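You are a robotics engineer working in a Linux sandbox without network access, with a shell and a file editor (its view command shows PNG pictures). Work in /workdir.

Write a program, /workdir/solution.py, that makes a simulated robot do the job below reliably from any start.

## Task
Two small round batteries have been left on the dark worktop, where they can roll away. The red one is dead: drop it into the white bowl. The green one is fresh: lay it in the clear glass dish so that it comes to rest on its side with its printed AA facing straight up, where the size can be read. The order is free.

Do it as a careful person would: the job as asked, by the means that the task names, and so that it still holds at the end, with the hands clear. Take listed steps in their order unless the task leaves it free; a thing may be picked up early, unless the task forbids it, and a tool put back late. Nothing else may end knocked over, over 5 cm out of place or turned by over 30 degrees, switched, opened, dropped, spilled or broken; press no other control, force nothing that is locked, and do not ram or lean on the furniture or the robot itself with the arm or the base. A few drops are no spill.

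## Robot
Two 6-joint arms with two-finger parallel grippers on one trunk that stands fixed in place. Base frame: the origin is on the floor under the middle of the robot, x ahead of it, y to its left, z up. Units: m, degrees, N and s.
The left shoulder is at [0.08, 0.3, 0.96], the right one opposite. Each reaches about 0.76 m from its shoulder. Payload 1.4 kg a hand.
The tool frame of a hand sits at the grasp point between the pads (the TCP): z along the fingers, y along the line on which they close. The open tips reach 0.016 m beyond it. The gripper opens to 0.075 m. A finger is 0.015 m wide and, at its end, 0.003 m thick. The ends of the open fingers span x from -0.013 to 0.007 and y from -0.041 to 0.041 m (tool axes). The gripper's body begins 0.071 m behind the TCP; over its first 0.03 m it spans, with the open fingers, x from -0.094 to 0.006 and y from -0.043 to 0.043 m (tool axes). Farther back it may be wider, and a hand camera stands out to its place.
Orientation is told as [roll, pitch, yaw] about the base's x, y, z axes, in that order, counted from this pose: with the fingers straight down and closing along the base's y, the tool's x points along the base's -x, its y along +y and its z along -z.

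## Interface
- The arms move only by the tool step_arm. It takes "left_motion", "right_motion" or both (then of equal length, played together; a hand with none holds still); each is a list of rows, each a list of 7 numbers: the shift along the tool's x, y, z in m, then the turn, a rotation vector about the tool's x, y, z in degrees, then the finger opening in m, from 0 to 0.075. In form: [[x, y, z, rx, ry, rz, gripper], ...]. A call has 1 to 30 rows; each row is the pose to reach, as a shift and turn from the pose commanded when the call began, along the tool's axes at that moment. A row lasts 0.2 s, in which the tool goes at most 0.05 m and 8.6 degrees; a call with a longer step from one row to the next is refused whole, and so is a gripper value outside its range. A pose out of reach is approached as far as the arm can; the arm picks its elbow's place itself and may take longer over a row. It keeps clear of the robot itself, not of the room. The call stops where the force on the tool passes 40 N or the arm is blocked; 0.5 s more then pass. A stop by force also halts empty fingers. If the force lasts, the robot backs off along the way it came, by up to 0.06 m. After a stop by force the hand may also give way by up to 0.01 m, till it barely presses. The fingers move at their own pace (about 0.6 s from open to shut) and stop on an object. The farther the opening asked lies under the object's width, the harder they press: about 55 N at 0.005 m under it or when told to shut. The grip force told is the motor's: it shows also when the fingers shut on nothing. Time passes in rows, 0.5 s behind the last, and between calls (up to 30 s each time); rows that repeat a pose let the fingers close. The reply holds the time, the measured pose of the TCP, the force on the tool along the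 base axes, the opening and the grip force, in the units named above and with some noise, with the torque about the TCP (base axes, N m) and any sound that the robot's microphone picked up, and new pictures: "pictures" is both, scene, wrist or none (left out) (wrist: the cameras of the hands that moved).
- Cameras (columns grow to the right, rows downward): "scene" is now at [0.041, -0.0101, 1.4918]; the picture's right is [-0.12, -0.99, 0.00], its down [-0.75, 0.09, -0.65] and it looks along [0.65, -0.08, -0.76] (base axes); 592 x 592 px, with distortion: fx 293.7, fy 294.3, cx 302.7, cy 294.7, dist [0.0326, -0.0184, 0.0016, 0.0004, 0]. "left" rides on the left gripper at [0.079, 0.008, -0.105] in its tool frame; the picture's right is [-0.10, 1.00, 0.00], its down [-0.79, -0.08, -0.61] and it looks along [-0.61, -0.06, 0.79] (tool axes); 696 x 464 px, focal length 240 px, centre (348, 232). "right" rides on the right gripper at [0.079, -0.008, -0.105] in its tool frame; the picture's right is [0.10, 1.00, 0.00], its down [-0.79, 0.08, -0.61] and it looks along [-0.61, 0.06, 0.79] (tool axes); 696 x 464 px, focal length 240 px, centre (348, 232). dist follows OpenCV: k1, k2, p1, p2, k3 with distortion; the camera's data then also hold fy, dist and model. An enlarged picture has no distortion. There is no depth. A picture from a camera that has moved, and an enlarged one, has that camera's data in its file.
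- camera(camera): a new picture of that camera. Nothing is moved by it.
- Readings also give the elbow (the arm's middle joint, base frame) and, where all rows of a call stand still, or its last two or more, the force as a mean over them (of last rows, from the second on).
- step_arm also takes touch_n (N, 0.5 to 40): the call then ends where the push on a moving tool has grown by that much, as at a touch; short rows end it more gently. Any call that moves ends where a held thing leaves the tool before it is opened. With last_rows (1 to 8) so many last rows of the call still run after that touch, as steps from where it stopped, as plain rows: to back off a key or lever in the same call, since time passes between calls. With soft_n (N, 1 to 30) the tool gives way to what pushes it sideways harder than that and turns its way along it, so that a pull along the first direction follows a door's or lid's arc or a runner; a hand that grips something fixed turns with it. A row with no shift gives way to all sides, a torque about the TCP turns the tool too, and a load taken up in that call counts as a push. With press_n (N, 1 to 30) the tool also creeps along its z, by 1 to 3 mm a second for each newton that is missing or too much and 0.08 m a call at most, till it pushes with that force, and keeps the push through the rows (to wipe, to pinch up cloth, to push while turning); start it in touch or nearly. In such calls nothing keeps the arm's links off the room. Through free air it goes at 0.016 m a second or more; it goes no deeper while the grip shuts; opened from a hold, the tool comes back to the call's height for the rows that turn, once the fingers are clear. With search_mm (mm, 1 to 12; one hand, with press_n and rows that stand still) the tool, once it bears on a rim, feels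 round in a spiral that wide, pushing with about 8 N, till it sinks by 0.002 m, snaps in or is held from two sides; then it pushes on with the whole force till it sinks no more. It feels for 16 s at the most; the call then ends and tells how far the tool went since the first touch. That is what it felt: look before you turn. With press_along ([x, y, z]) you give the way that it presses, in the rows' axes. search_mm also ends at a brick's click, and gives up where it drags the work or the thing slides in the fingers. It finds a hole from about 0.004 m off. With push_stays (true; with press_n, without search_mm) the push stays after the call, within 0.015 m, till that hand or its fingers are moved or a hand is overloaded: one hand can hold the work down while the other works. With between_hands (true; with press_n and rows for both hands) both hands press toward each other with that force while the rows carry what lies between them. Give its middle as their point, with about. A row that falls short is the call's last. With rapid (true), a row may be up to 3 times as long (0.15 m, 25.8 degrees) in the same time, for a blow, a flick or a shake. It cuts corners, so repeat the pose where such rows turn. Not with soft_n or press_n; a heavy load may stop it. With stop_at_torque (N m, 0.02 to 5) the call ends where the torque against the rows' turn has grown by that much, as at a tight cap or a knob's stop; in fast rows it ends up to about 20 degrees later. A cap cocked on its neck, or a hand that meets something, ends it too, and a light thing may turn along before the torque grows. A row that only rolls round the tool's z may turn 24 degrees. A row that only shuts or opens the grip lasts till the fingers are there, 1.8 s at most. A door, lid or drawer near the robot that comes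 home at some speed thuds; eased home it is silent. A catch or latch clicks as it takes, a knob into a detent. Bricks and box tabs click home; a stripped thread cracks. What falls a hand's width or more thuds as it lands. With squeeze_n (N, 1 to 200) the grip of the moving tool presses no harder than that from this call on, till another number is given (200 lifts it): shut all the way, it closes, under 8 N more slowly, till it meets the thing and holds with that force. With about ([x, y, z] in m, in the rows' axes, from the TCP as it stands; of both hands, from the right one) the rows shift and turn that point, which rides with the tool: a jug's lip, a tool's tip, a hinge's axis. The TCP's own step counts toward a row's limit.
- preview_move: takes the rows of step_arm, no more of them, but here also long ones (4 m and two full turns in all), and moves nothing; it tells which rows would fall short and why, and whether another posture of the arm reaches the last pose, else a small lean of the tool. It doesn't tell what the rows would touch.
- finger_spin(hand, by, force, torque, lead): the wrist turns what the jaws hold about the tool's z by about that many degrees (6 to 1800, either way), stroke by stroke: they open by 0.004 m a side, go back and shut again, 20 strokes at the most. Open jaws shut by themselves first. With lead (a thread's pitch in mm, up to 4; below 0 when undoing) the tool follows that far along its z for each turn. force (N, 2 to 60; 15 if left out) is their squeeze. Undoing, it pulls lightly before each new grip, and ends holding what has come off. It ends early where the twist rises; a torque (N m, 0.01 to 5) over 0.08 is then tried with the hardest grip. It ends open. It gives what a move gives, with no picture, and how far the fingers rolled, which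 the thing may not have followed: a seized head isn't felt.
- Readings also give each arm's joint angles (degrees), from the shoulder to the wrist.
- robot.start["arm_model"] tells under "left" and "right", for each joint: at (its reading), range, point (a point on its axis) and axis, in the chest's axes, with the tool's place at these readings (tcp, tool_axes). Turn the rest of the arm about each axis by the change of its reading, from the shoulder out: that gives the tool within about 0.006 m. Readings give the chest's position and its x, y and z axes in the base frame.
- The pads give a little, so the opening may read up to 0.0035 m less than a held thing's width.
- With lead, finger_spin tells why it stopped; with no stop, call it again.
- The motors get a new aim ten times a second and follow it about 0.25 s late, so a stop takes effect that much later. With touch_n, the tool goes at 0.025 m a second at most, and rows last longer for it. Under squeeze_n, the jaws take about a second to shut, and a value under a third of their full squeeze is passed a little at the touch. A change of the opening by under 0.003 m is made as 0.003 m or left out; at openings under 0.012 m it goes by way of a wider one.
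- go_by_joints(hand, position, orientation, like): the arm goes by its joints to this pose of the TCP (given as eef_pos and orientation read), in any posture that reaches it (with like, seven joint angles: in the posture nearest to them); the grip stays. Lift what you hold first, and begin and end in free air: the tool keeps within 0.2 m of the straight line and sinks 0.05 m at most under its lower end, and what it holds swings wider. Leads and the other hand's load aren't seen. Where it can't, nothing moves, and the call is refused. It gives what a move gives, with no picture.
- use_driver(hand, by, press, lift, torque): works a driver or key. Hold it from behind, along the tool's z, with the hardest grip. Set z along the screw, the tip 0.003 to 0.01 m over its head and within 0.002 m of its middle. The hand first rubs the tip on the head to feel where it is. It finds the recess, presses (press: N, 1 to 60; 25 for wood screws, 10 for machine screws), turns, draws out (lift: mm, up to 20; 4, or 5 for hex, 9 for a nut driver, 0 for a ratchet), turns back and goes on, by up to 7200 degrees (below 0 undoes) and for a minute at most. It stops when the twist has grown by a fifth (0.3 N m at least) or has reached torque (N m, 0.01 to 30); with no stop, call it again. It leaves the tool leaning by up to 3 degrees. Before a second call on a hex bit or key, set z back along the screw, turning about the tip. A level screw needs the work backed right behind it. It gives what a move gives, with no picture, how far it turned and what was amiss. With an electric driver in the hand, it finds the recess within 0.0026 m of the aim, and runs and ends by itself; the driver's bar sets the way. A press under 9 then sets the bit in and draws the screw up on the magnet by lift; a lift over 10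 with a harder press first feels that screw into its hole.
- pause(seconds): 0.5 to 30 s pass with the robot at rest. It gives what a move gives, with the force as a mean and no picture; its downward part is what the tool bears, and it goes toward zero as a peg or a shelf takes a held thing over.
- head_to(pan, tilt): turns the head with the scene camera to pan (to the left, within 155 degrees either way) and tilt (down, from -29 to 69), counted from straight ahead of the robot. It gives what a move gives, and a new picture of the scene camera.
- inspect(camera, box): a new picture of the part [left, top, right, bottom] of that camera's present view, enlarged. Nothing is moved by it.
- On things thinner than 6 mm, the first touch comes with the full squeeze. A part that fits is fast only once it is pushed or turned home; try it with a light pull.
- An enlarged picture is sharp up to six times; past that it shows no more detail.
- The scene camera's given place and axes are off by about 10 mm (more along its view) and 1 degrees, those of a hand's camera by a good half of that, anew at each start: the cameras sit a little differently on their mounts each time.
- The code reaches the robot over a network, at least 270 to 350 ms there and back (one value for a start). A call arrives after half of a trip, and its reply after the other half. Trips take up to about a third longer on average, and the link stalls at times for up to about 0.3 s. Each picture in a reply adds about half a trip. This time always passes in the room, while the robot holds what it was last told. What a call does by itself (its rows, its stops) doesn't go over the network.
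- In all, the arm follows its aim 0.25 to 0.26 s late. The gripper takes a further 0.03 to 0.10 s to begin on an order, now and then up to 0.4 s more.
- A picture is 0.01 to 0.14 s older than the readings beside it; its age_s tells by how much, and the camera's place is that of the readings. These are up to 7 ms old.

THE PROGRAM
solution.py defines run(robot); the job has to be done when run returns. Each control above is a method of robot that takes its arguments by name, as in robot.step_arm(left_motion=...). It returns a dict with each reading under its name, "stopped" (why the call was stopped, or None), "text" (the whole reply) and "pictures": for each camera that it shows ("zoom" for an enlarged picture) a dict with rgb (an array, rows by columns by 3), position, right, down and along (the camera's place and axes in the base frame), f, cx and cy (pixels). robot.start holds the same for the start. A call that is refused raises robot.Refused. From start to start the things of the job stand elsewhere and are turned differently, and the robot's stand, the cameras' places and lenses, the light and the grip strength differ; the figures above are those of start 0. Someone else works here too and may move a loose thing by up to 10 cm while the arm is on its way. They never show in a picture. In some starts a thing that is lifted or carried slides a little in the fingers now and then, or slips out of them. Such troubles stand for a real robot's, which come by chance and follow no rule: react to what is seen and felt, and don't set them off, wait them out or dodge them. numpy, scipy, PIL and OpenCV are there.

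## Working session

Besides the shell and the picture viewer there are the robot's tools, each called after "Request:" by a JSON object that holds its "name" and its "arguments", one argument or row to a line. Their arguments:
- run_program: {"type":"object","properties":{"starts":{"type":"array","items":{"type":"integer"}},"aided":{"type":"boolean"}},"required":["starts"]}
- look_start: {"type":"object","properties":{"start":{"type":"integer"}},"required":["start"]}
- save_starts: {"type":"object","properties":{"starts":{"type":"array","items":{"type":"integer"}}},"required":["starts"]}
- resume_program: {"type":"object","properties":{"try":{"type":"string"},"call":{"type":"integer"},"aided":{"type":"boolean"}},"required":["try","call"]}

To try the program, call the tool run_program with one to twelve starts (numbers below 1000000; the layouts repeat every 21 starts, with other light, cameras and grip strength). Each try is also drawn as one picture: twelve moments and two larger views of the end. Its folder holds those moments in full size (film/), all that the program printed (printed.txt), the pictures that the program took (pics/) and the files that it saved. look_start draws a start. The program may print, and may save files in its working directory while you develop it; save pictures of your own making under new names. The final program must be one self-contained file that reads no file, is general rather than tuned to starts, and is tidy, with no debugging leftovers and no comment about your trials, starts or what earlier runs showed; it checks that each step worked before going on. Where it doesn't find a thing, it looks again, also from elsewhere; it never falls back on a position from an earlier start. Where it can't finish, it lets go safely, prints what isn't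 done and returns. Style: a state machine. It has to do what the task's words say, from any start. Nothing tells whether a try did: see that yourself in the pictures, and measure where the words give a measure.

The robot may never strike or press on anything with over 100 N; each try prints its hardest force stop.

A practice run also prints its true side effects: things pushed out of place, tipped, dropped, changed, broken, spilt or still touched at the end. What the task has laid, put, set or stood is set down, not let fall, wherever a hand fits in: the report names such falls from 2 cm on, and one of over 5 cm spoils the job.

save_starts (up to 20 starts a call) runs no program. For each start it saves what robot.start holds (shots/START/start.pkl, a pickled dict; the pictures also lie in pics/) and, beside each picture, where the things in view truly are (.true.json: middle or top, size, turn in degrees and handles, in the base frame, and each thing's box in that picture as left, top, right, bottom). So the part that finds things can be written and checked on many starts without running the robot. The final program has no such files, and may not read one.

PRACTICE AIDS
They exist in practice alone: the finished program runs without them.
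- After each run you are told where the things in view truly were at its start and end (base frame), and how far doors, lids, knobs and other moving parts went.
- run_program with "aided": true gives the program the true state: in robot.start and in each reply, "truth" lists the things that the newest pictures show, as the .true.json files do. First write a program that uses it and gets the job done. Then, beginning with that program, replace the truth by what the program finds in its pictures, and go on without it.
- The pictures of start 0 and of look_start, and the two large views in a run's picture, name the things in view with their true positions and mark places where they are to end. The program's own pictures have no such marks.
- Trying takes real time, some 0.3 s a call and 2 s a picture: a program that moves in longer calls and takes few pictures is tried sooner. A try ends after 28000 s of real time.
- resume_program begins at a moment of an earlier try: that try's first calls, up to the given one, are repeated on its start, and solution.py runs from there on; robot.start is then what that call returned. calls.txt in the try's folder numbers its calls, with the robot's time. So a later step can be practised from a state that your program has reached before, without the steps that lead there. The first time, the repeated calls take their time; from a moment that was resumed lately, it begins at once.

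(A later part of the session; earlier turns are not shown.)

```bash
cd /workdir; cat dev/p1_base.py dev/p2*.py
```

```text
"""Drops the red battery into the white bowl and lays the green one in the glass dish with its AA up.

The head camera surveys the worktop and a hand camera guides each grasp. The green battery is held by its
two ends, so that tilting the hand rolls it; where one tilt is not enough, it is set down and taken again.
"""
from collections import namedtuple
from enum import Enum, auto

import cv2
import numpy as np
from scipy import ndimage, stats
from scipy.optimize import least_squares
from scipy.spatial.transform import Rotation

UP = np.array([0.0, 0.0, 1.0])
FINGERS_DOWN = np.diag([-1.0, 1.0, -1.0])
SIDE = {"left": 1, "right": -1}

WORKTOP = 0.905                     # nominal height; each hand finds its own reading of it by sight and touch
RADIUS, HALF_LENGTH = 0.0071, 0.0252
SLEEVE = (-0.0142, 0.0243)          # coloured part, along the axis from the plus to the minus end


def unit(v):
    return v / np.linalg.norm(v, axis=-1, keepdims=True)


def wrap(angle):
    return (angle + 180.0) % 360.0 - 180.0


def heading(degrees):
    a = np.radians(degrees)
    return np.stack([np.cos(a), np.sin(a), 0 * a], -1)


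def bearing(v):
    return np.degrees(np.arctan2(v[..., 1], v[..., 0]))


def roll_of(axis, face):
    """The angle about a lying battery's axis by which `face` is turned away from up."""
    return np.degrees(np.arctan2((np.cross(UP, face) * axis).sum(-1), face[..., 2]))


def turn(axis, degrees):
    return Rotation.from_rotvec(unit(np.asarray(axis, float)) * degrees, degrees=True).as_matrix()


def turn_between(a, b):
    """The smallest rotation that takes direction a to direction b."""
    return Rotation.align_vectors([b], [a])[0].as_matrix()


def hand_axes(yaw, tilt):
    """Tool axes with a level closing line; a positive tilt lowers the hand camera."""
    yaw, tilt = np.broadcast_arrays(yaw, tilt)
    angles = np.stack([yaw, -tilt], -1).reshape(-1, 2)
    axes = Rotation.from_euler("ZY", angles, degrees=True).as_matrix() @ FINGERS_DOWN
    return axes.reshape(yaw.shape + (3, 3))


def yaw_and_tilt(axes):
    yaw = bearing(axes[:, 1]) - 90
    return yaw, np.degrees(np.arctan2(axes[:, 2] @ heading(yaw), -axes[2, 2]))


class View:
    """A picture together with its camera."""

    def __init__(self, picture):
        self.rgb = np.asarray(picture["rgb"], np.float32)
        self.position = np.array(picture["position"], float)
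        axes = np.array([picture[k] for k in ("right", "down", "along")], float)
        self.axes = Rotation.from_matrix(axes).as_matrix()
        self.f = np.array([picture["f"], picture.get("fy", picture["f"])], float)
        self.centre = np.array([picture["cx"], picture["cy"]], float) - 0.5
        self.dist = np.array(picture.get("dist", np.zeros(5)), float)
        self.size = np.array(self.rgb.shape[1::-1])

    def _distort(self, p):
        k1, k2, p1, p2, k3 = self.dist
        x, y = p[..., 0], p[..., 1]
        r2 = np.minimum(x * x + y * y, 3.0)
        gain = 1 + r2 * (k1 + r2 * (k2 + r2 * k3))
        return np.stack([x * gain + 2 * p1 * x * y + p2 * (r2 + 2 * x * x),
                         y * gain + 2 * p2 * x * y + p1 * (r2 + 2 * y * y)], -1)

    def project(self, points):
        local = (points - self.position) @ self.axes.T
        flat = local[..., :2] / np.maximum(local[..., 2:], 1e-3)
        return (self._distort(flat) if self.dist.any() else flat) * self.f + self.centre

    def ray(self, pixel):
        seen = (np.asarray(pixel, float) - self.centre) / self.f
        flat = seen.copy()
        for _ in range(8):
            flat += seen - self._distort(flat)
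        return unit(np.concatenate([flat, np.ones_like(flat[..., :1])], -1) @ self.axes)

    def on_level(self, pixel, height):
        ray = self.ray(pixel)
        return self.position + ray * (height - self.position[2]) / np.minimum(ray[..., 2:], -1e-3)

    def shows(self, pixel, margin=0):
        return ((pixel >= margin) & (pixel <= self.size - 1 - margin)).all(-1)


def zoom_box(pixel, frame, zoom):
    size = np.round(frame / zoom)
    corner = np.clip(np.round(pixel - size / 2), 0, frame - size)
    return [int(v) for v in (*corner, *(corner + size))]


def sample(image, pixel):
    return ndimage.map_coordinates(image, [pixel[..., 1], pixel[..., 0]], order=1, mode="nearest")


# ---------------------------------------------------------------- seeing a battery

class Battery:
    """A battery's middle, its axis from plus to minus, and where its AA faces (None if unseen)."""

    def __init__(self, centre, axis, face=None):
        self.centre, self.axis, self.face = centre, axis, face

    def roll(self):
        return roll_of(self.axis, self.face)

    def reversed(self):
        """The battery whose sleeve lies in the same place, but with plus and minus exchanged."""
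        return Battery(self.centre + sum(SLEEVE) * self.axis, -self.axis)

    def spine(self):
        return self.centre + np.linspace(-HALF_LENGTH, HALF_LENGTH, 11)[:, None] * self.axis

    def surface(self, eye, along, around):
        """Barrel points; `around` counts in degrees from the side that faces the eye."""
        front = eye - self.centre
        front = unit(front - self.axis * (front @ self.axis))
        along, around = np.broadcast_arrays(along, np.radians(around))
        normal = np.cos(around)[..., None] * front + np.sin(around)[..., None] * np.cross(self.axis, front)
        return self.centre + along[..., None] * self.axis + RADIUS * normal

    def outline(self, eye, count=14):
        """The border of the coloured sleeve as seen from the eye: two flanks and two arcs."""
        graze = np.degrees(np.arccos(min(0.9, RADIUS / np.linalg.norm(np.cross(eye - self.centre, self.axis)))))
        share = (np.arange(count) + 0.5) / count
        along, around = SLEEVE[0] + share * (SLEEVE[1] - SLEEVE[0]), (2 * share - 1) * graze
        same = np.ones(count)
        return self.surface(eye, np.array([along, same * SLEEVE[1], along[::-1], same * SLEEVE[0]]),
                            np.array([-graze * same, around, graze * same, -around]))


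def colourfulness(view, colour):
    red, green, blue = np.moveaxis(view.rgb, -1, 0)
    return green - np.maximum(red, blue) if colour == "green" else red - np.maximum(green, blue)


def colour_blobs(view, colour, join):
    """Masks of the strongly coloured patches, the largest first."""
    strength = cv2.GaussianBlur(colourfulness(view, colour), (0, 0), 0.6)
    share = strength / (cv2.GaussianBlur(view.rgb.max(-1), (0, 0), 0.6) + 10)
    mask = ((strength > 8) & (share > (0.13 if colour == "green" else 0.36))).astype(np.uint8)
    kernel = cv2.getStructuringElement(cv2.MORPH_ELLIPSE, (2 * join + 1,) * 2)
    count, labels, sizes, _ = cv2.connectedComponentsWithStats(cv2.morphologyEx(mask, cv2.MORPH_CLOSE, kernel))
    order = 1 + np.argsort(-sizes[1:count, cv2.CC_STAT_AREA])
    return [labels == k for k in order[:40] if sizes[k, cv2.CC_STAT_AREA] >= 5]


def moments(polygon):
    m = cv2.moments(np.asarray(polygon, np.float32).reshape(-1, 2))
    area = max(m["m00"], 1e-6)
    spread = np.array([m["mu20"], m["mu11"], m["mu11"], m["mu02"]]) / area ** 2
    return area, np.array([m["m10"], m["m01"]]) / area, spread


def guess_battery(view, blob, axes):
    """The pose, among the given axes, whose sleeve has the blob's size and shape."""
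    area, middle, spread = moments(cv2.convexHull(np.argwhere(blob)[:, ::-1].astype(np.int32)))
    ray = view.ray(middle)
    sleeve_middle = view.position + 0.2 * ray
    shapes = []
    for axis in axes:
        trial = Battery(sleeve_middle - axis * np.mean(SLEEVE), axis)
        shapes.append(moments(cv2.convexHull(
            view.project(trial.outline(view.position, 6)).reshape(-1, 2).astype(np.float32))))
    best = int(np.argmin([np.linalg.norm(shape[2] - spread) for shape in shapes]))
    distance = 0.2 * np.sqrt(shapes[best][0] / area)
    sleeve_middle = view.position + distance * ray + 0.2 * (ray - view.ray(shapes[best][1]))
    return Battery(sleeve_middle - axes[best] * np.mean(SLEEVE), axes[best])


def cap_contrast(view, battery):
    """How strongly stripes along the barrel show where the metal cap of the plus end should be."""
    across = RADIUS * unit(np.cross(battery.axis, view.position - battery.centre))
    points = (battery.centre + np.linspace(-0.0225, -0.016, 9)[:, None, None] * battery.axis
              + np.linspace(-1.5, 1.5, 13)[:, None] * across)
    profile = np.median(np.sqrt(sample(view.rgb.mean(-1), view.project(points)) + 5), 0)
    return np.log(np.abs(np.diff(profile, 2)).sum() + 0.01)


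def edge_offsets(image, points, normals, reach):
    """How far along each normal the image falls most steeply, and by how much."""
    steps = np.arange(-reach - 1, reach + 1.1, 0.5)
    profile = sample(image, points[..., None, :] + steps[:, None] * normals[..., None, :])
    fall = profile[..., :-2] - profile[..., 2:]
    peak = fall[..., 1:-1].argmax(-1)[..., None] + 1
    before, at, after = (np.take_along_axis(fall, peak + k, -1)[..., 0] for k in (-1, 0, 1))
    fine = np.clip((after - before) / np.maximum(2 * (2 * at - before - after), 1e-6), -0.5, 0.5)
    return steps[1:-1][peak[..., 0]] + 0.5 * fine, at


def fit_battery(view, colour, battery, level=None):
    """Snaps the sleeve's outline to the picture. Returns the pose and the share of outline that agrees.

    The axis is drawn towards lying level, and the middle towards the height `level` if given.
    The colour's bleeding past the true edge is fitted along with the pose.
    """
    strength = colourfulness(view, colour)
    radius = RADIUS * view.f[0] / np.linalg.norm(battery.centre - view.position)
    image = cv2.GaussianBlur(np.sqrt(np.maximum(strength, 0) + 6), (0, 0), 0.5 + radius / 60)
    noise = 0.25 + radius / 120
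    for reach in (0.5, 0.3, 0.15, 0.1):
        points = view.project(battery.outline(view.position))
        tangents = unit(np.gradient(points, axis=1))
        normals = tangents[..., ::-1] * [1, -1]
        normals *= np.sign((normals[0, 0] @ (points[0, 0] - points[2, -1])))
        offsets, falls = edge_offsets(image, points, normals, max(2.0, round(reach * radius)))
        edges = points + offsets[..., None] * normals
        weights = np.clip(falls / max(np.median(falls), 0.05), 0, 1) * view.shows(points, 2)
        start, sideways = battery, unit(np.cross(UP, battery.axis))

        def pose(x):
            return Battery(start.centre + 0.001 * x[:3], unit(start.axis + 0.02 * (x[3] * sideways + x[4] * UP)))

        def misses(x):
            return ((view.project(pose(x).outline(view.position)) - edges) * normals).sum(-1) + x[5]

        def residuals(x):
            miss = misses(x) / noise
            robust = np.sign(miss) * np.sqrt(np.log1p(miss ** 2)) * weights
            lying = pose(x).axis[2] / (0.05 if level is None else 0.005)
            height = 0.0 if level is None else (pose(x).centre[2] - level) / 0.001
            return np.r_[robust.ravel(), lying, height, x[5] / 0.3]

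        x = least_squares(residuals, np.zeros(6), method="lm", max_nfev=120).x
        battery = pose(x)
    return battery, float(np.mean((np.abs(misses(x)) < 3 * noise) & (weights > 0.3) & (falls > 0.15)))


def sight_battery(view, colour, near, level=None, trust=0.25):
    """The battery that best fits an enlarged picture, and the quality of the fit.

    `near` is the expected pose, tried beside the blobs; `trust` is its say in which end is which.
    """
    radius = RADIUS * view.f[0] / np.linalg.norm(near.centre - view.position)
    blobs = [blob for blob in colour_blobs(view, colour, int(radius / 4) + 1)[:3] if blob.sum() > 1.5 * radius ** 2]
    guesses = [guess_battery(view, blob, heading(np.arange(0.0, 180.0, 5.0))) for blob in blobs] + [near]
    best, best_quality = near, 0.0
    for guess in guesses:
        battery, quality = fit_battery(view, colour, guess, level)
        if VERBOSE: print("     fit", colour, np.round(battery.centre * 1000, 1), np.round(bearing(battery.axis), 1), np.round(battery.axis[2], 3), round(quality, 2), guess is near, "caps", round(cap_contrast(view, battery) - cap_contrast(view, battery.reversed()), 2))  # DEV
        if quality > best_quality and abs(battery.centre[2] - near.centre[2]) < 0.04:
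            best, best_quality = battery, quality
        if best_quality > 0.8:
            break
    return max(best, best.reversed(), key=lambda b: cap_contrast(view, b) + trust * b.axis @ near.axis), best_quality
```

```bash
cd /workdir; ls dev; cat dev/p3*.py dev/p4*.py
```

```text
bench.py
bench2.py
build.sh
check.py
collect.py
debug.py
ed.py
exp1.py
kin.py
lib0.py
mont.py
p1_base.py
p2_battery.py
p3_label.py
p4_vessel.py
p5_arm.py
p6_plan.py
p7_job.py
picmap.py
plan_test.py
rel.py
rows.py
story.py
util.py


ALONG = np.arange(-0.013, 0.023, 0.0002)
AROUND = np.arange(-70, 71)
OVERREAD = 3.2                      # degrees by which print on a barrel seen from its side reads as turned away


def label_pattern():
    """The white print on the unrolled sleeve: a row per degree, the AA's middle in row 180."""
    sheet = np.zeros((360, len(ALONG)), np.float32)

    def fill(corners, value):
        points = [((0.001 * mm - ALONG[0]) / 0.0002, 180 + degrees) for mm, degrees in corners]
        cv2.fillPoly(sheet, [np.int32(np.round(8 * np.array(points)))], value, shift=3)

    for middle in (-1.0, 4.6):
        fill([(middle - 2.6, 40), (middle - 1.6, -40), (middle + 1.6, -40), (middle + 2.6, 40)], 1)
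        fill([(middle - 0.35, 14), (middle, -22), (middle + 0.35, 14)], 0)
        fill([(middle - 0.55, 40), (middle - 0.45, 29), (middle + 0.45, 29), (middle + 0.55, 40)], 0)
    spans = (-9.9, -8.9), (-8.2, -3.5), (-2.9, 0.9), (1.8, 5.9), (6.6, 10.5), (11.4, 15.4), (15.4, 19.8)
    for letter, span in zip("IONBURY", spans):
        glyph = cv2.putText(np.zeros((90, 90), np.uint8), letter, (10, 70), cv2.FONT_HERSHEY_SIMPLEX, 2, 1, 9)
        left, top, width, height = cv2.boundingRect(glyph)
        first, last = np.searchsorted(ALONG, 0.001 * np.array(span))
        sheet[231:270, first:last] = cv2.resize(np.float32(glyph[top:top + height, left:left + width]),
                                                (int(last - first), 39), interpolation=cv2.INTER_AREA)
    return sheet


def lettering(sheet):
    """Keeps what changes along the barrel within a few millimetres, as print does and highlights do not."""
    return ndimage.gaussian_filter(sheet, (1.5, 1.5)) - ndimage.gaussian_filter(sheet, (1.5, 20))


LABEL = lettering(label_pattern())


def read_label(view, battery):
    """The direction in which the AA faces, and whether any print was seen.

    With no print in sight, the direction is the middle of those that would hide it.
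    """
    pixel = view.project(battery.surface(view.position, ALONG, AROUND[:, None]))
    red, green = (sample(view.rgb[..., k], pixel) for k in (0, 1))
    greenness = np.clip((green - red) / (green + 10), 0, 1)
    plain = ndimage.gaussian_filter(np.percentile(greenness, 80, axis=1), 2)[:, None]
    weight = np.cos(np.radians(AROUND))[:, None] ** 2 * view.shows(pixel)
    seen = -lettering(greenness)
    angles = np.arange(-180, 180)
    expected = 0.8 * plain * LABEL[(180 + AROUND - angles[:, None]) % 360]
    slid = np.stack([np.roll(seen, slide, 1) for slide in range(-6, 7, 2)], -1)
    match = np.tensordot(weight * expected, slid, 2).max(-1)
    gain = (2 * match - (weight * expected ** 2).sum((1, 2))) / (weight * plain ** 2).sum()
    printed = gain.max() > 0.0006
    angle = angles[gain.argmax()] if printed else 155.0
    angle -= OVERREAD * unit(np.cross(UP, battery.centre - view.position)) @ battery.axis
    if VERBOSE: print("label", angle, gain.max())  # DEV
    return unit(battery.surface(view.position, np.array(0.0), angle) - battery.centre), printed


# ---------------------------------------------------------------- seeing the bowl, the dish and the worktop

CELL = 0.002
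AREA = np.stack(np.meshgrid(np.arange(0.18, 0.86, CELL), np.arange(-0.6, 0.6, CELL), indexing="ij"), -1)


def cells(points):
    index = np.rint((points[..., :2] - AREA[0, 0]) / CELL).astype(int)
    return np.clip(index[..., 0], 0, AREA.shape[0] - 1), np.clip(index[..., 1], 0, AREA.shape[1] - 1)


def disc(radius):
    return cv2.getStructuringElement(cv2.MORPH_ELLIPSE, (2 * round(radius / CELL) + 1,) * 2)


def footprint(points, spare):
    """The cells within `spare` of the points' convex hull."""
    corners = cv2.convexHull(np.int32(np.stack(cells(points)[::-1], -1)))
    return cv2.dilate(cv2.fillConvexPoly(np.zeros(AREA.shape[:2], np.uint8), corners, 1), disc(spare)) > 0


def top_view(view, height):
    """The picture laid on a level plane, and which cells it covers."""
    pixel = view.project(np.dstack([AREA, np.full(AREA.shape[:2], height)])).astype(np.float32)
    image = cv2.GaussianBlur(view.rgb, (0, 0), 0.3)
    return cv2.remap(image, pixel, None, cv2.INTER_LINEAR, borderMode=cv2.BORDER_REPLICATE), view.shows(pixel)


def slopes(image, blur):
    return np.gradient(cv2.GaussianBlur(np.log(image.mean(-1) + 5), (0, 0), blur))


def circle_evidence(view, radius, height):
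    """For each cell, how well faint or strong edges line up with a circle around it (0 to 1)."""
    image, seen = top_view(view, height)
    gx, gy = slopes(image, 0.7)
    scale = seen / (gx * gx + gy * gy + 0.012 ** 2)
    reach = int(radius / CELL) + 5
    x, y = np.mgrid[-reach:reach + 1, -reach:reach + 1] * CELL
    ring = np.exp(-0.5 * ((np.hypot(x, y) - radius) / 0.0015) ** 2)
    twice = 2 * np.arctan2(y, x)
    parts = ((gx * gx - gy * gy, np.cos(twice)), (2 * gx * gy, np.sin(twice)))
    return sum(cv2.filter2D(np.float32(part * scale), -1, np.float32(ring * wave / ring.sum()),
                            borderType=cv2.BORDER_CONSTANT) for part, wave in parts)


class Vessel:
    """A round vessel: its wall as (radius, height) from floor to rim, and the circles that show of it."""

    def __init__(self, name, wall, circles, white, least_score):
        self.name, self.wall, self.circles = name, np.array(wall), circles
        self.white, self.least_score = white, least_score
        self.floor, (self.radius, self.height) = wall[0][1], wall[-1]
        self.centre, self.size = None, 1.0

    def holds(self, point):
        return self.centre is not None and np.linalg.norm(point[:2] - self.centre) < self.radius - RADIUS

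    def rim(self):
        return np.r_[self.centre, WORKTOP + self.height] + self.radius * heading(np.arange(0.0, 360.0, 15.0))

    def scores(self, view, size):
        """For each cell, how well the vessel fits there if it shows `size` times as large as it is."""
        score = sum(weight * circle_evidence(view, size * radius, WORKTOP + height)
                    for radius, height, weight in self.circles)
        image, _ = top_view(view, WORKTOP + self.height)
        pale = cv2.blur(np.float32(image.min(-1) > 1.6 * np.percentile(view.rgb.mean(-1), 25)), (45, 45))
        tinted = cv2.blur(np.float32(np.ptp(image, axis=-1) > 0.4 * image.max(-1) + 4), (45, 45))
        return score * (1 - tinted) * np.clip(2 * pale if self.white else 3 - 3 * pale, 0, 1)

    def gauge(self, view):
        """Measures how large the vessel shows. Returns whether it shows at all."""
        score, self.size = max((self.scores(view, size).max(), size) for size in np.arange(0.925, 1.1, 0.015))
        if VERBOSE: print("     gauge", self.name, round(score, 2), round(self.size, 3))  # DEV
        return score > self.least_score

    def find(self, view, within=np.inf):
        """The vessel's middle in this picture, no farther than `within` from its last place, or None."""
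        score = self.scores(view, self.size)
        if self.centre is not None:
            score = score * (np.linalg.norm(AREA - self.centre, axis=-1) < within)
        best = np.unravel_index(score.argmax(), score.shape)
        if VERBOSE: print("     vessel", self.name, AREA[best], round(score[best], 2), "old", None if self.centre is None else round(score[cells(self.centre)], 2))  # DEV
        return AREA[best] if score[best] > self.least_score else None


def bare_worktop(view):
    """The largest plain, dark stretch in the picture, and each cell's distance behind its front edge."""
    image, seen = top_view(view, WORKTOP)
    steep, grey = np.hypot(*slopes(image, 1.5)), cv2.blur(image.mean(-1), (5, 5))
    shade = grey / np.percentile(grey[seen], 35)
    plain = seen & (steep < 3.5 * np.median(steep[np.abs(shade - 1) < 0.2])) & (shade > 0.55) & (shade < 1.8)
    labels = cv2.connectedComponents(cv2.morphologyEx(np.uint8(plain), cv2.MORPH_OPEN, disc(0.008)), connectivity=4)[1]
    bare = labels == 1 + np.bincount(labels.ravel())[1:].argmax()
    columns = np.flatnonzero(bare.any(0))[::5]
    slope, front = stats.siegelslopes(AREA[bare.argmax(0)[columns], 0, 0], AREA[0, columns, 1])
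    return bare, AREA[..., 0] - front - slope * AREA[..., 1]
```

```bash
cd /workdir; cat dev/p5*.py dev/p6*.py
```

```text
# ---------------------------------------------------------------- arms, hands and cameras

PINCH = np.array([0.002, 0.0, 0.0118])  # where a battery's axis goes: on the pads, the tips within its girth
WIDE, NARROW, SLIM = 0.068, 0.036, 0.022    # openings: for the ends, across the barrel, and the same beside a wall
FRICTION = np.array([0.15, 0.6, 0.4, 0.55, 0.4, 0.3])   # degrees by which the joints trail their command


class Reach:
    """Closed-form kinematics of an arm: base yaw, three pitch joints, wrist yaw and wrist roll."""

    def __init__(self, model, chest):
        used = [k for k, axis in enumerate(model["axis"]) if np.linalg.norm(axis) > 0.5]
        axis, point = np.array(model["axis"])[used], np.array(model["point"])[used] + chest
        tcp, tool = np.array(model["tcp"]) + chest, np.array(model["tool_axes"]).T
        self.model = axis, point, np.array(model["at"])[used], tcp, tool
        self.limits = np.array(model["range"])[used]
        self.base = point[0] * [1, 1, 0]
        wrist = point[4] + axis[4] * ((point[5] - point[4]) @ axis[4])
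        self.wrist = tool.T @ (wrist - tcp)
        outward = np.cross(axis[1], UP)
        chain = np.array([complex(p[2], (p - self.base) @ outward) for p in (*point[1:4], wrist)])
        self.shoulder, self.links = chain[0], np.abs(np.diff(chain))
        self.signs = np.sign([axis[0][2], 1, 1, 1, axis[4] @ outward, axis[5] @ tool[:, 2]])
        self.zero = np.zeros(6)
        self.zero = np.array(model["at"])[used] - self.joints(tcp, tool)

    def pose(self, joints):
        axis, point, at, position, axes = self.model
        for k in range(5, -1, -1):
            rotation = turn(axis[k], joints[k] - at[k])
            position, axes = point[k] + rotation @ (position - point[k]), rotation @ axes
        return position, axes

    def plane(self, position, axes):
        """The wrist's place, and the level directions along and across the plane of the arm."""
        wrist = position + axes @ self.wrist - self.base
        outward = unit(wrist * [1, 1, 0])
        return wrist, outward, np.cross(UP, outward)

    def joints(self, position, axes):
        wrist, outward, across = self.plane(position, axes)
        x, y, z = np.moveaxis((axes * across[..., None]).sum(-2), -1, 0)
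        last = axes[..., 2, 2] + 1j * (axes[..., 2] * outward).sum(-1)
        last = last / np.abs(last)
        span = wrist[..., 2] + 1j * (wrist * outward).sum(-1) - self.links[2] * last - self.shoulder
        upper, lower = self.links[:2]
        elbow = np.arccos(np.clip((np.abs(span) ** 2 - upper ** 2 - lower ** 2) / (2 * upper * lower), -1, 1))
        shoulder = np.angle(span / (upper + lower * np.exp(1j * elbow)))
        angles = [np.arctan2(outward[..., 1], outward[..., 0]), shoulder, elbow,
                  np.angle(last * np.exp(-1j * (shoulder + elbow))), np.arcsin(np.clip(z, -1, 1)), np.arctan2(x, y)]
        return np.degrees(np.stack(angles, -1)) * self.signs + self.zero

    def margin(self, point, axes):
        """Degrees to the nearest joint limit with PINCH at the point; a nearly straight elbow counts as one."""
        joints = self.joints(point - axes @ PINCH, axes)
        to_limits = np.minimum(joints - self.limits[:, 0], self.limits[:, 1] - joints).min(-1)
        return np.minimum(to_limits, joints[..., 2] - self.zero[2] - 10)

    def lean_in(self, point, axes, spare=3.5):
        """The tool pose with PINCH at the point, leaned in the arm's plane no more than reaching it takes."""
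        leans = np.outer(np.arange(0, 60, 0.5), [1, -1]).ravel()
        leaned = Rotation.from_rotvec(np.outer(leans, -self.plane(point, axes)[2]), degrees=True).as_matrix() @ axes
        margins = self.margin(point, leaned)
        axes = leaned[np.argmax(margins >= min(spare, margins.max()))]
        return point - axes @ PINCH, axes

    def off_radial(self, point, yaw):
        return wrap(yaw - bearing(point - self.base))


class Hand:
    """One arm with its gripper and camera. Points are places for PINCH; poses are those of the tool."""

    def __init__(self, robot, name):
        self.robot, self.name = robot, name
        self.offset = np.zeros(3)               # added to the readings, so that they agree with the head camera
        self.aligned = False                    # whether that offset comes from this hand's own sighting
        self.read(robot.start)
        self.aim = self.position, self.axes     # the pose last commanded
        self.adrift = False                     # whether a stop has left that pose in doubt
        self.shift_readings(np.zeros(3))
        self.play = np.zeros(6)                 # how far each joint's command has taken up its friction, -1 to 1
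        self.opening = WIDE
        self.camera = View(robot.start["pictures"][name])
        self.camera.position = self.axes.T @ (self.camera.position - self.position)
        self.camera.axes = self.camera.axes @ self.axes
        self.camera_error = np.zeros(3)

    def read(self, reply):
        self.position = np.array(reply[self.name + "_eef_pos"]) + self.offset
        angles = reply[self.name + "_orientation"]
        self.axes = Rotation.from_euler("xyz", angles, degrees=True).as_matrix() @ FINGERS_DOWN
        self.width, self.posture = reply[self.name + "_grip_width"], reply[self.name + "_joint angles"]

    def shift_readings(self, shift):
        self.offset, self.position = self.offset + shift, self.position + shift
        self.aim = self.aim[0] + shift, self.aim[1]
        self.reach = Reach(self.robot.start["arm_model"][self.name], self.robot.start["chest position"] + self.offset)

    @property
    def point(self):
        return self.position + self.axes @ PINCH

    @property
    def resting(self):
        """Whether the command lies so far under the hand that the hand must be resting on something."""
        return self.position[2] - self.aim[0][2] > 0.011

    def lag(self):
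        return self.reach.joints(*self.aim) - self.reach.joints(self.position, self.axes)

    def send(self, poses, **options):
        """Plays poses as rows. Returns False if the arm was stopped or fell short."""
        for first in range(0, len(poses), 30):
            chunk, (origin, frame) = poses[first:first + 30], self.aim
            rows = [[*(frame.T @ (position - origin)).tolist(),
                     *Rotation.from_matrix(frame.T @ axes).as_rotvec(degrees=True).tolist(), float(self.opening)]
                    for position, axes in chunk]
            reply = self.robot.step_arm(**{self.name + "_motion": rows}, **options)
            self.read(reply)
            if reply["stopped"] or "out of reach" in reply["text"]:
                self.aim, self.play, self.adrift = (self.position, self.axes), np.zeros(6), True
                note("STOP", reply["stopped"], [l[-60:] for l in reply["text"].splitlines() if "reach" in l])  # DEV
                return False
            for change in np.diff([self.reach.joints(*pose) for pose in [self.aim, *chunk]], axis=0):
                self.play = np.clip(self.play + change / FRICTION, -1, 1)
            self.aim = chunk[-1]
        if VERBOSE: print("   ", self.name[0], reply["t"], len(poses), np.round(self.point * 1000, 1), "q", np.round(self.reach.joints(self.position, self.axes), 2), "lag", np.round(self.lag(), 2), "play", np.round(self.play, 1), reply[self.name + "_contact_force"], self.width)  # DEV
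        return True

    def follow(self, poses, stride=0.03):
        """Goes through poses in rows of at most `stride` metres."""
        rows, (start, start_axes) = [], self.aim
        for position, axes in poses:
            twist = Rotation.from_matrix(axes @ start_axes.T).as_rotvec(degrees=True)
            count = int(max(np.linalg.norm(position - start) / stride, np.linalg.norm(twist) / 6.5)) + 1
            for share in np.arange(1, count + 1) / count:
                rows.append((start + share * (position - start),
                             Rotation.from_rotvec(share * twist, degrees=True).as_matrix() @ start_axes))
            start, start_axes = position, axes
        return self.send(rows + rows[-1:])

    def anchor(self):
        """In free air: commands the present pose outright, so that later rows count from a known one."""
        pose, angles = (self.position, self.axes), Rotation.from_matrix(self.axes @ FINGERS_DOWN).as_euler("xyz", True)
        self.adrift = False
        self.read(self.robot.go_by_joints(hand=self.name, position=(self.position - self.offset).tolist(),
                                          orientation=angles.tolist(), like=list(self.posture)))
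        self.aim = pose
        if VERBOSE: print("  anchor", np.round(self.point * 1000, 1), np.round(self.lag(), 2))  # DEV

    def course(self, point, axes):
        """Evenly spaced points and tool axes up to these, turning the way round that the wrist can."""
        start, (yaw, tilt), (end_yaw, end_tilt) = self.point, yaw_and_tilt(self.axes), yaw_and_tilt(axes)
        swing = (self.reach.off_radial(point, end_yaw) - self.reach.off_radial(start, yaw)
                 + bearing(point - self.reach.base) - bearing(start - self.reach.base))
        count = int(max(np.linalg.norm(point - start) / 0.018, abs(swing) / 5, abs(end_tilt - tilt) / 5)) + 2
        shares = np.linspace(0, 1, count)
        turns = hand_axes(yaw + shares * swing, tilt + shares * (end_tilt - tilt))
        return start + np.outer(shares, point - start), turns

    def travel(self, point, axes):
        return self.follow([self.reach.lean_in(*stop) for stop in zip(*self.course(point, axes))][1:])

    def shift_joints(self, change):
        joints = self.reach.joints(*self.aim)
        (before, axes_before), (after, axes_after) = self.reach.pose(joints), self.reach.pose(joints + change)
        return self.follow([(self.aim[0] + after - before, axes_after @ axes_before.T @ self.aim[1])], stride=0.004)

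    def step_to(self, point, axes):
        """A short move from where the hand has truly got to, with the joints' friction made up for."""
        change = self.reach.joints(*self.reach.lean_in(point, axes, 2.0)) - self.reach.joints(self.position, self.axes)
        return self.shift_joints(change + (np.abs(change) > 0.05) * (np.sign(change) - self.play) * FRICTION)

    def settle(self, point, axes, tolerance, tries):
        """Brings the readings to the point, or as near as what lies under the hand allows. False if it is stopped."""
        for _ in range(tries):
            if not self.step_to(point, axes):
                return False
            if self.resting:
                return self.unload()
            if np.linalg.norm(point - self.point) < tolerance:
                break
        return True

    def steady(self):
        """Takes back the part of the command that friction holds up, so that the joints cannot creep."""
        return self.shift_joints(-self.play * FRICTION)

    def unload(self):
        """Commands the pose that the hand is at, so that it stops pressing on what it touches."""
        return self.shift_joints(-self.lag())

    def nudge(self, shift, stride=0.01):
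        return self.follow([(self.aim[0] + shift, self.aim[1])], stride)

    def rise(self, height):
        point, axes = self.aim[0] + self.aim[1] @ PINCH, self.aim[1]
        lifts = np.arange(0.01, height - point[2] + 0.01, 0.01)
        risen = not len(lifts) or self.follow([self.reach.lean_in(point + lift * UP, axes, 2.0) for lift in lifts])
        if self.adrift and self.point[2] > WORKTOP + 0.08:
            self.anchor()
        return risen

    def grip(self, opening, **options):
        self.opening = opening
        return self.send([self.aim] * 4, **options)

    def look(self, point=None):
        """The camera's whole picture, or the part around a point."""
        if point is None:
            picture = self.robot.camera(camera=self.name)["pictures"][self.name]
        else:
            pixel = self.camera.project(self.axes.T @ (point - self.position) - self.camera_error)
            picture = self.robot.inspect(camera=self.name, box=zoom_box(pixel, self.camera.size, 3))["pictures"]["zoom"]
        view = View(picture)
        self.axes = view.axes.T @ self.camera.axes
        self.position = view.position + self.offset - self.axes @ self.camera.position
        view.position = view.position + self.offset + self.axes @ self.camera_error
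        return view

    def sight_fingertips(self):
        """How far the camera sits from its stated place, judged by the open fingertips, and a score."""
        view = self.look(self.point)
        view.position, view.axes = self.camera.position, self.camera.axes
        return fit_fingertips(view, self.width)


def fit_fingertips(view, width):
    """The camera shift (tool axes) that lays the fingers' known outline on their dark image, and a score."""
    depth = np.array([0.002, 0.004, 0.007, 0.01, 0.014, 0.018, 0.022])
    back = np.stack([0.007 + 0 * depth, 0.0028 + 0.185 * depth, 0.016 - depth], -1)
    depth = np.array([0.011, 0.009, 0.007, 0.005, 0.003])
    pad = np.stack([-0.003 - 0.93 * depth, 0 * depth, 0.016 - depth], -1)
    tip = np.array([[0.007, y, 0.016] for y in (0.0012, 0.0015, 0.0018, 0.0021)])
    points, normals = [], []
    for side in (1, -1):
        middle = view.project(np.array([0.004, side * (width / 2 + 0.001), 0.006]))
        for edge in (back, pad, tip):
            edge = (edge + [0, width / 2, 0]) * [1, side, 1]
            pixel = view.project(edge)
            normal = unit(pixel[-1] - pixel[0])[::-1] * [1, -1]
            points.append(edge)
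            normals.append(np.tile(normal * np.sign(normal @ (pixel.mean(0) - middle)), (len(edge), 1)))
    points, normals = np.vstack(points), np.vstack(normals)
    best = np.zeros(3)
    for step, count, blur in ((0.0011, 19, 2.3), (0.0002, 10, 1.1)):
        rows, columns = slopes(view.rgb, blur)
        shifts = best + step * (np.indices((2 * count + 1,) * 3).reshape(3, -1).T - count)
        pixel = view.project(points - shifts[:, None])
        rise = sample(columns, pixel) * normals[:, 0] + sample(rows, pixel) * normals[:, 1]
        scores = (rise / (np.abs(rise) + 0.04 / blur)).mean(-1)
        best = shifts[scores.argmax()]
    return best, float(scores.max())


class Head:
    """The scene camera."""

    def __init__(self, robot):
        self.robot, self.whole = robot, None
        self.error = 0.0                        # how far ahead of its stated place the camera sits

    def view(self, picture):
        view = View(picture)
        view.position = view.position + self.error * view.axes[2]
        return view

    def turn(self, pan, tilt):
        self.whole = self.view(self.robot.head_to(pan=pan, tilt=tilt)["pictures"]["scene"])
        return self.whole

    def look(self, point=None):
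        if point is None:
            self.whole = self.view(self.robot.camera(camera="scene")["pictures"]["scene"])
            return self.whole
        box = zoom_box(self.whole.project(point), self.whole.size, 6)
        return self.view(self.robot.inspect(camera="scene", box=box)["pictures"]["zoom"])

    def calibrate(self, vessels):
        """Slides the camera along its view to where the vessels, on average, show at their true size."""
        view = self.whole
        scale = np.mean([vessel.size for vessel in vessels if vessel.gauge(view)] or [1.0])
        shift = (1 - 1 / scale) * (WORKTOP - view.position[2]) / view.axes[2, 2]
        view.position, self.error = view.position + shift * view.axes[2], self.error + shift
        for vessel in vessels:
            vessel.size /= scale


# ---------------------------------------------------------------- what stands where

class Scene:
    """The worktop and the things on it, where the head camera sees them."""

    def __init__(self):
        self.vessels = {
            "red": Vessel("white bowl", [(0.032, 0.007), (0.055, 0.025), (0.07, 0.063)],
                          [(0.0716, 0.063, 1.0)], True, 0.55),
            "green": Vessel("glass dish", [(0.07, 0.005), (0.08, 0.046)],
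                            [(0.0811, 0.046, 0.6), (0.0722, 0.005, 0.4)], False, 0.36)}
        self.batteries = {"red": None, "green": None}
        self.clutter = self.inland = None

    def located(self):
        return all(vessel.centre is not None for vessel in self.vessels.values())

    def floor(self, point):
        """The height above the worktop of what a battery lies on at this point."""
        return max([vessel.floor for vessel in self.vessels.values() if vessel.holds(point)], default=0.0)

    def level(self, point):
        return WORKTOP + self.floor(point) + RADIUS

    def map_clutter(self, view, bare):
        """Whatever is neither bare worktop nor one of the job's things counts as clutter."""
        known = bare | (self.inland < 0.01)
        for vessel in self.vessels.values():
            rim = vessel.rim()
            known |= footprint(np.vstack([rim, view.on_level(view.project(rim), WORKTOP)]), 0.014)
        for battery in filter(None, self.batteries.values()):
            known |= footprint(view.on_level(view.project(battery.spine()), WORKTOP), 0.02)
        self.clutter = cv2.morphologyEx(np.uint8(~known), cv2.MORPH_OPEN, disc(0.006)) > 0

    def heights(self, colour):
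        """How high each cell stands in the way of handling this battery; -1 where nothing does."""
        heights = np.where(self.clutter, 0.04, -1.0)
        heights[footprint(self.batteries[colour].spine(), 0.02)] = -1.0
        for other, battery in self.batteries.items():
            if other != colour and battery:
                heights[footprint(battery.spine(), RADIUS)] = self.floor(battery.centre) + 2 * RADIUS
        for vessel in self.vessels.values():
            radius = np.linalg.norm(AREA - vessel.centre, axis=-1)
            wall = (radius > vessel.wall[0, 0]) & (radius < vessel.radius + 0.004)
            heights[wall] = np.interp(radius[wall] + 0.002, *vessel.wall.T)
        return np.float32(heights)


# ---------------------------------------------------------------- choosing grasps, places and paths

FLATS, UPPERMOST = 14, 6.5              # a battery settles in so many even rolls; this one has the AA on top
TOLERANCE = 12.0                        # degrees by which the AA may be seen to face away from straight up
YAW_STEP, ROLL_STEP = 15.0, 36.0 / FLATS
YAWS, ROLLS = np.arange(0.0, 360.0, YAW_STEP), ROLL_STEP * np.arange(10 * FLATS)    # rolls count from UPPERMOST
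TILTS = ROLL_STEP * np.arange(-9, 18)
MARGINS = {-0.004: 6.0, 0.002: 4.5, 0.008: 1.5, 0.016: 0.4}     # the cost of passing closer; one more grasp costs 1
HOPELESS = 20.0
# The hand's yaw from the battery's axis, the opening and the cost: by the ends, or across, more or less squarely.
GRIPS = [(90, WIDE, 0.0), (-90, WIDE, 0.0), (0, SLIM, 1.0), (180, SLIM, 1.0)]
GRIPS += [(end + skew, NARROW + 0.0003 * abs(skew), (skew / 22) ** 2)
          for skew in range(-40, 41, 10) for end in (0, 180)]

Grasp = namedtuple("Grasp", "hand turn tilt opening")
Place = namedtuple("Place", "point axes")


def hand_shape(opening):
    """Points on the fingers, the gripper's body and the camera: tool axes, from PINCH."""
    points = [[x, y, -0.071] for x in np.linspace(-0.094, 0.006, 7) for y in (-0.043, 0.0, 0.043)]
    points += [[x, y, -0.1] for x in np.linspace(0.02, 0.07, 5) for y in (-0.015, 0.015)]
    points += [[0.088 + 0.025 * x, y, -0.117 + 0.025 * z]
               for x, z, _ in heading(np.arange(-45.0, 136.0, 45.0)) for y in (-0.026, 0.0, 0.026)]
    for depth in (0.0, 0.008, 0.017, 0.028, 0.04, 0.054, 0.07):
        outer = opening / 2 + 0.003 + 0.185 * depth + 2.6 * depth ** 2
        points += [[x, side * y, 0.016 - depth] for side in (1, -1) for y in (opening / 2, outer)
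                   for x in np.linspace(0.007, -0.003 - 0.93 * depth, 2 + int(depth / 0.018))]
    return np.array(points) - PINCH


def as_held(battery, axes, opening):
    """A lying battery in the axes of the tool that has shut on it; the fingers turn it square as they shut."""
    square = axes[:, 1] if opening == WIDE else unit(np.cross(axes[:, 1], UP))
    to_tool = axes.T @ turn_between(battery.axis, square * np.sign(square @ battery.axis))
    return Battery(PINCH, to_tool @ battery.axis, to_tool @ battery.face)


def step_index(angle, step):
    return np.rint(angle / step).astype(int) % round(360 / step)


class Planner:
    """Weighs the ways to get one battery to its goal, with stops to set it down and grasp it anew."""

    def __init__(self, scene, hands, colour):
        self.scene, self.hands, self.colour = scene, hands, colour
        heights = scene.heights(colour)
        self.walls = {margin: (cv2.dilate if margin > 0 else cv2.erode)(heights, disc(abs(margin))) + margin
                      for margin in MARGINS}
        self.spots, spot_costs, self.goals = self.find_spots(heights)
        self.stances = {}
        for hand in hands:
            spot, yaw, tilt = (grid.ravel() for grid in np.meshgrid(np.arange(len(self.spots)), YAWS, TILTS))
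            costs = self.stance_costs(hand, self.spots[spot], yaw, tilt, WIDE) + spot_costs[spot]
            usable = costs < 3
            self.stances[hand] = spot[usable], yaw[usable], tilt[usable], costs[usable]
        self.values = self.costs_to_go()

    def find_spots(self, heights):
        """Where the battery may be let go: points, their costs, and which of them are its goal."""
        scene, spots = self.scene, []
        goal = scene.vessels[self.colour]
        middle = np.r_[goal.centre, scene.level(goal.centre)]
        if self.colour == "red":
            spots += [(middle + drop * UP, 200 * drop ** 2, True) for drop in (0.012, 0.025, 0.04, 0.055)]
        else:
            spots += [(middle, 0.0, True)] + [(middle + 0.02 * heading(a), 0.15, True) for a in range(0, 360, 60)]
        room = np.minimum(ndimage.distance_transform_edt(heights < 0) * CELL, scene.inland - 0.02)
        for place in AREA[::20, ::20].reshape(-1, 2):
            point = np.r_[place, WORKTOP + RADIUS]
            handy = min(np.linalg.norm(place - hand.reach.base[:2]) for hand in self.hands) < 0.57
            if handy and abs(place[1]) < 0.3 and room[cells(point)] > 0.05 and not scene.floor(point):
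                spots.append((point, 0.1 + 10 * max(0.0, 0.08 - room[cells(point)]), False))
        return tuple(np.array(column) for column in zip(*spots))

    def overlaps(self, points, margin):
        return points[..., 2] - WORKTOP < self.walls[margin][cells(points)]

    def stance_costs(self, hand, points, yaws, tilts, opening):
        """How awkward it is to hold the hand so: near joint limits, near things, or steeply turned."""
        axes = hand_axes(yaws, tilts)
        spare = np.minimum(hand.reach.margin(points, axes), hand.reach.margin(points + 0.012 * UP, axes))
        sideways = hand.reach.off_radial(points, yaws)
        costs = np.maximum(0, 8 - spare) / 10 + 0.2 * (sideways / 90) ** 2 + 0.25 * ((tilts - 15) / 30) ** 4
        costs[(spare < 3) | (np.abs(sideways) > 105)] = np.inf
        usable = np.isfinite(costs)
        shape = points[usable, None] + hand_shape(opening) @ axes[usable].transpose(0, 2, 1)
        for margin, cost in MARGINS.items():
            touching = self.overlaps(shape, margin).sum(-1)
            costs[usable] += cost * np.where(touching, 1 + 0.05 * touching, 0)
        return costs

    def costs_to_go(self):
        """For each spot, yaw and roll in which the battery is let go: the cost of finishing with grasps by the ends."""
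        flats = ROLLS[::10]
        misses = wrap(ROLLS - flats[:, None])
        chances = stats.norm.cdf(misses + 180 / FLATS, scale=5) - stats.norm.cdf(misses - 180 / FLATS, scale=5)
        unsteady = (np.abs(misses).min(0) / 10) ** 2 * (self.colour == "green")
        resting = np.full((len(self.spots), len(YAWS), FLATS), HOPELESS)
        resting[self.goals, :, 0 if self.colour == "green" else slice(None)] = 0.0
        for _ in range(6):
            letting_go = resting @ chances + unsteady
            for spot, yaw, tilt, cost in self.stances.values():
                for sense in (1, -1):
                    lying = spot[:, None], step_index(yaw + 90 * sense, YAW_STEP)[:, None]
                    rolls = step_index(ROLLS - sense * tilt[:, None], ROLL_STEP)
                    holding = (cost[:, None] + letting_go[(*lying, rolls)]).min(0, initial=HOPELESS)
                    taken = step_index(flats + sense * tilt[:, None], ROLL_STEP)
                    np.minimum.at(resting, (*lying, np.arange(FLATS)), 1 + cost[:, None] + holding[taken])
        return resting @ chances + unsteady

    def best_place(self, hand, held, start, haste=0.5):
        """The cheapest way to put down a battery that sits in the hand as `held`, and its cost.

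        `haste` is the cost of each metre that it is carried from `start`.
        """
        spot, yaw, tilt, cost = self.stances[hand]
        if not len(spot):
            return None, np.inf
        axes = hand_axes(yaw, tilt)
        axis, face = axes @ held.axis, axes @ held.face
        dropped = self.goals[spot] & (self.colour == "red")
        lying = spot, step_index(bearing(axis), YAW_STEP), step_index(roll_of(axis, face) - UPPERMOST, ROLL_STEP)
        cost = (cost + np.where(dropped, 0, (axis[:, 2] / 0.08) ** 2)
                + haste * np.linalg.norm((self.spots[spot] - start)[:, :2], axis=-1) + self.values[lying])
        best = cost.argmin()
        return Place(self.spots[spot[best]], axes[best]), cost[best]

    def best_grasp(self, battery, failed):
        """The grasp that leads to the goal at least cost, or None; those like the failed ones cost more."""
        best, least = None, HOPELESS
        points = np.tile(battery.centre, (len(TILTS), 1))
        for hand in self.hands:
            for swing, opening, skew_cost in GRIPS:
                yaws = np.full(len(TILTS), bearing(battery.axis) + swing)
                costs = self.stance_costs(hand, points, yaws, TILTS, opening) + skew_cost
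                for tilt, axes, cost in zip(TILTS, hand_axes(yaws, TILTS), costs):
                    sight_line = np.outer(np.linspace(0.2, 1, 25), axes @ (hand.camera.position - PINCH))
                    cost += 0.6 * self.overlaps(battery.centre + sight_line, 0.002).any()
                    cost += sum(old.hand is hand and old.turn == swing and abs(old.tilt - tilt) < 10 for old in failed)
                    if cost < least:
                        cost += self.best_place(hand, as_held(battery, axes, opening), battery.centre)[1]
                        if cost < least:
                            best, least = Grasp(hand, swing, tilt, opening), cost
        if VERBOSE: print("  grasp", best and (best.hand.name, *best[1:]), round(least, 2), len(self.spots))  # DEV
        return best

    def path(self, hand, point, axes, lowest, load=np.zeros((0, 3))):
        """Poses from where the hand is to above the point, each as low as clears all things and `lowest`."""
        places, turns = hand.course(np.r_[point[:2], hand.point[2]], axes)
        places[:, 2] = 0.0
        shape = np.vstack([hand_shape(max(hand.width, 0.02)), load])
        heights = np.maximum(WORKTOP + lowest, hand.point[2] - 0.02 * np.arange(len(places)))
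        for k in range(len(places)):
            for _ in range(20):
                place = places[k] + heights[k] * UP
                body = place + shape @ hand.reach.lean_in(place, turns[k])[1].T
                if not self.overlaps(body, 0.016).any() and body[:, 2].min() > WORKTOP + 0.016:
                    break
                heights[k] += 0.006
        places[:, 2] = ndimage.maximum_filter1d(heights, 3)
        return [hand.reach.lean_in(*stop) for stop in zip(places, turns)]
```

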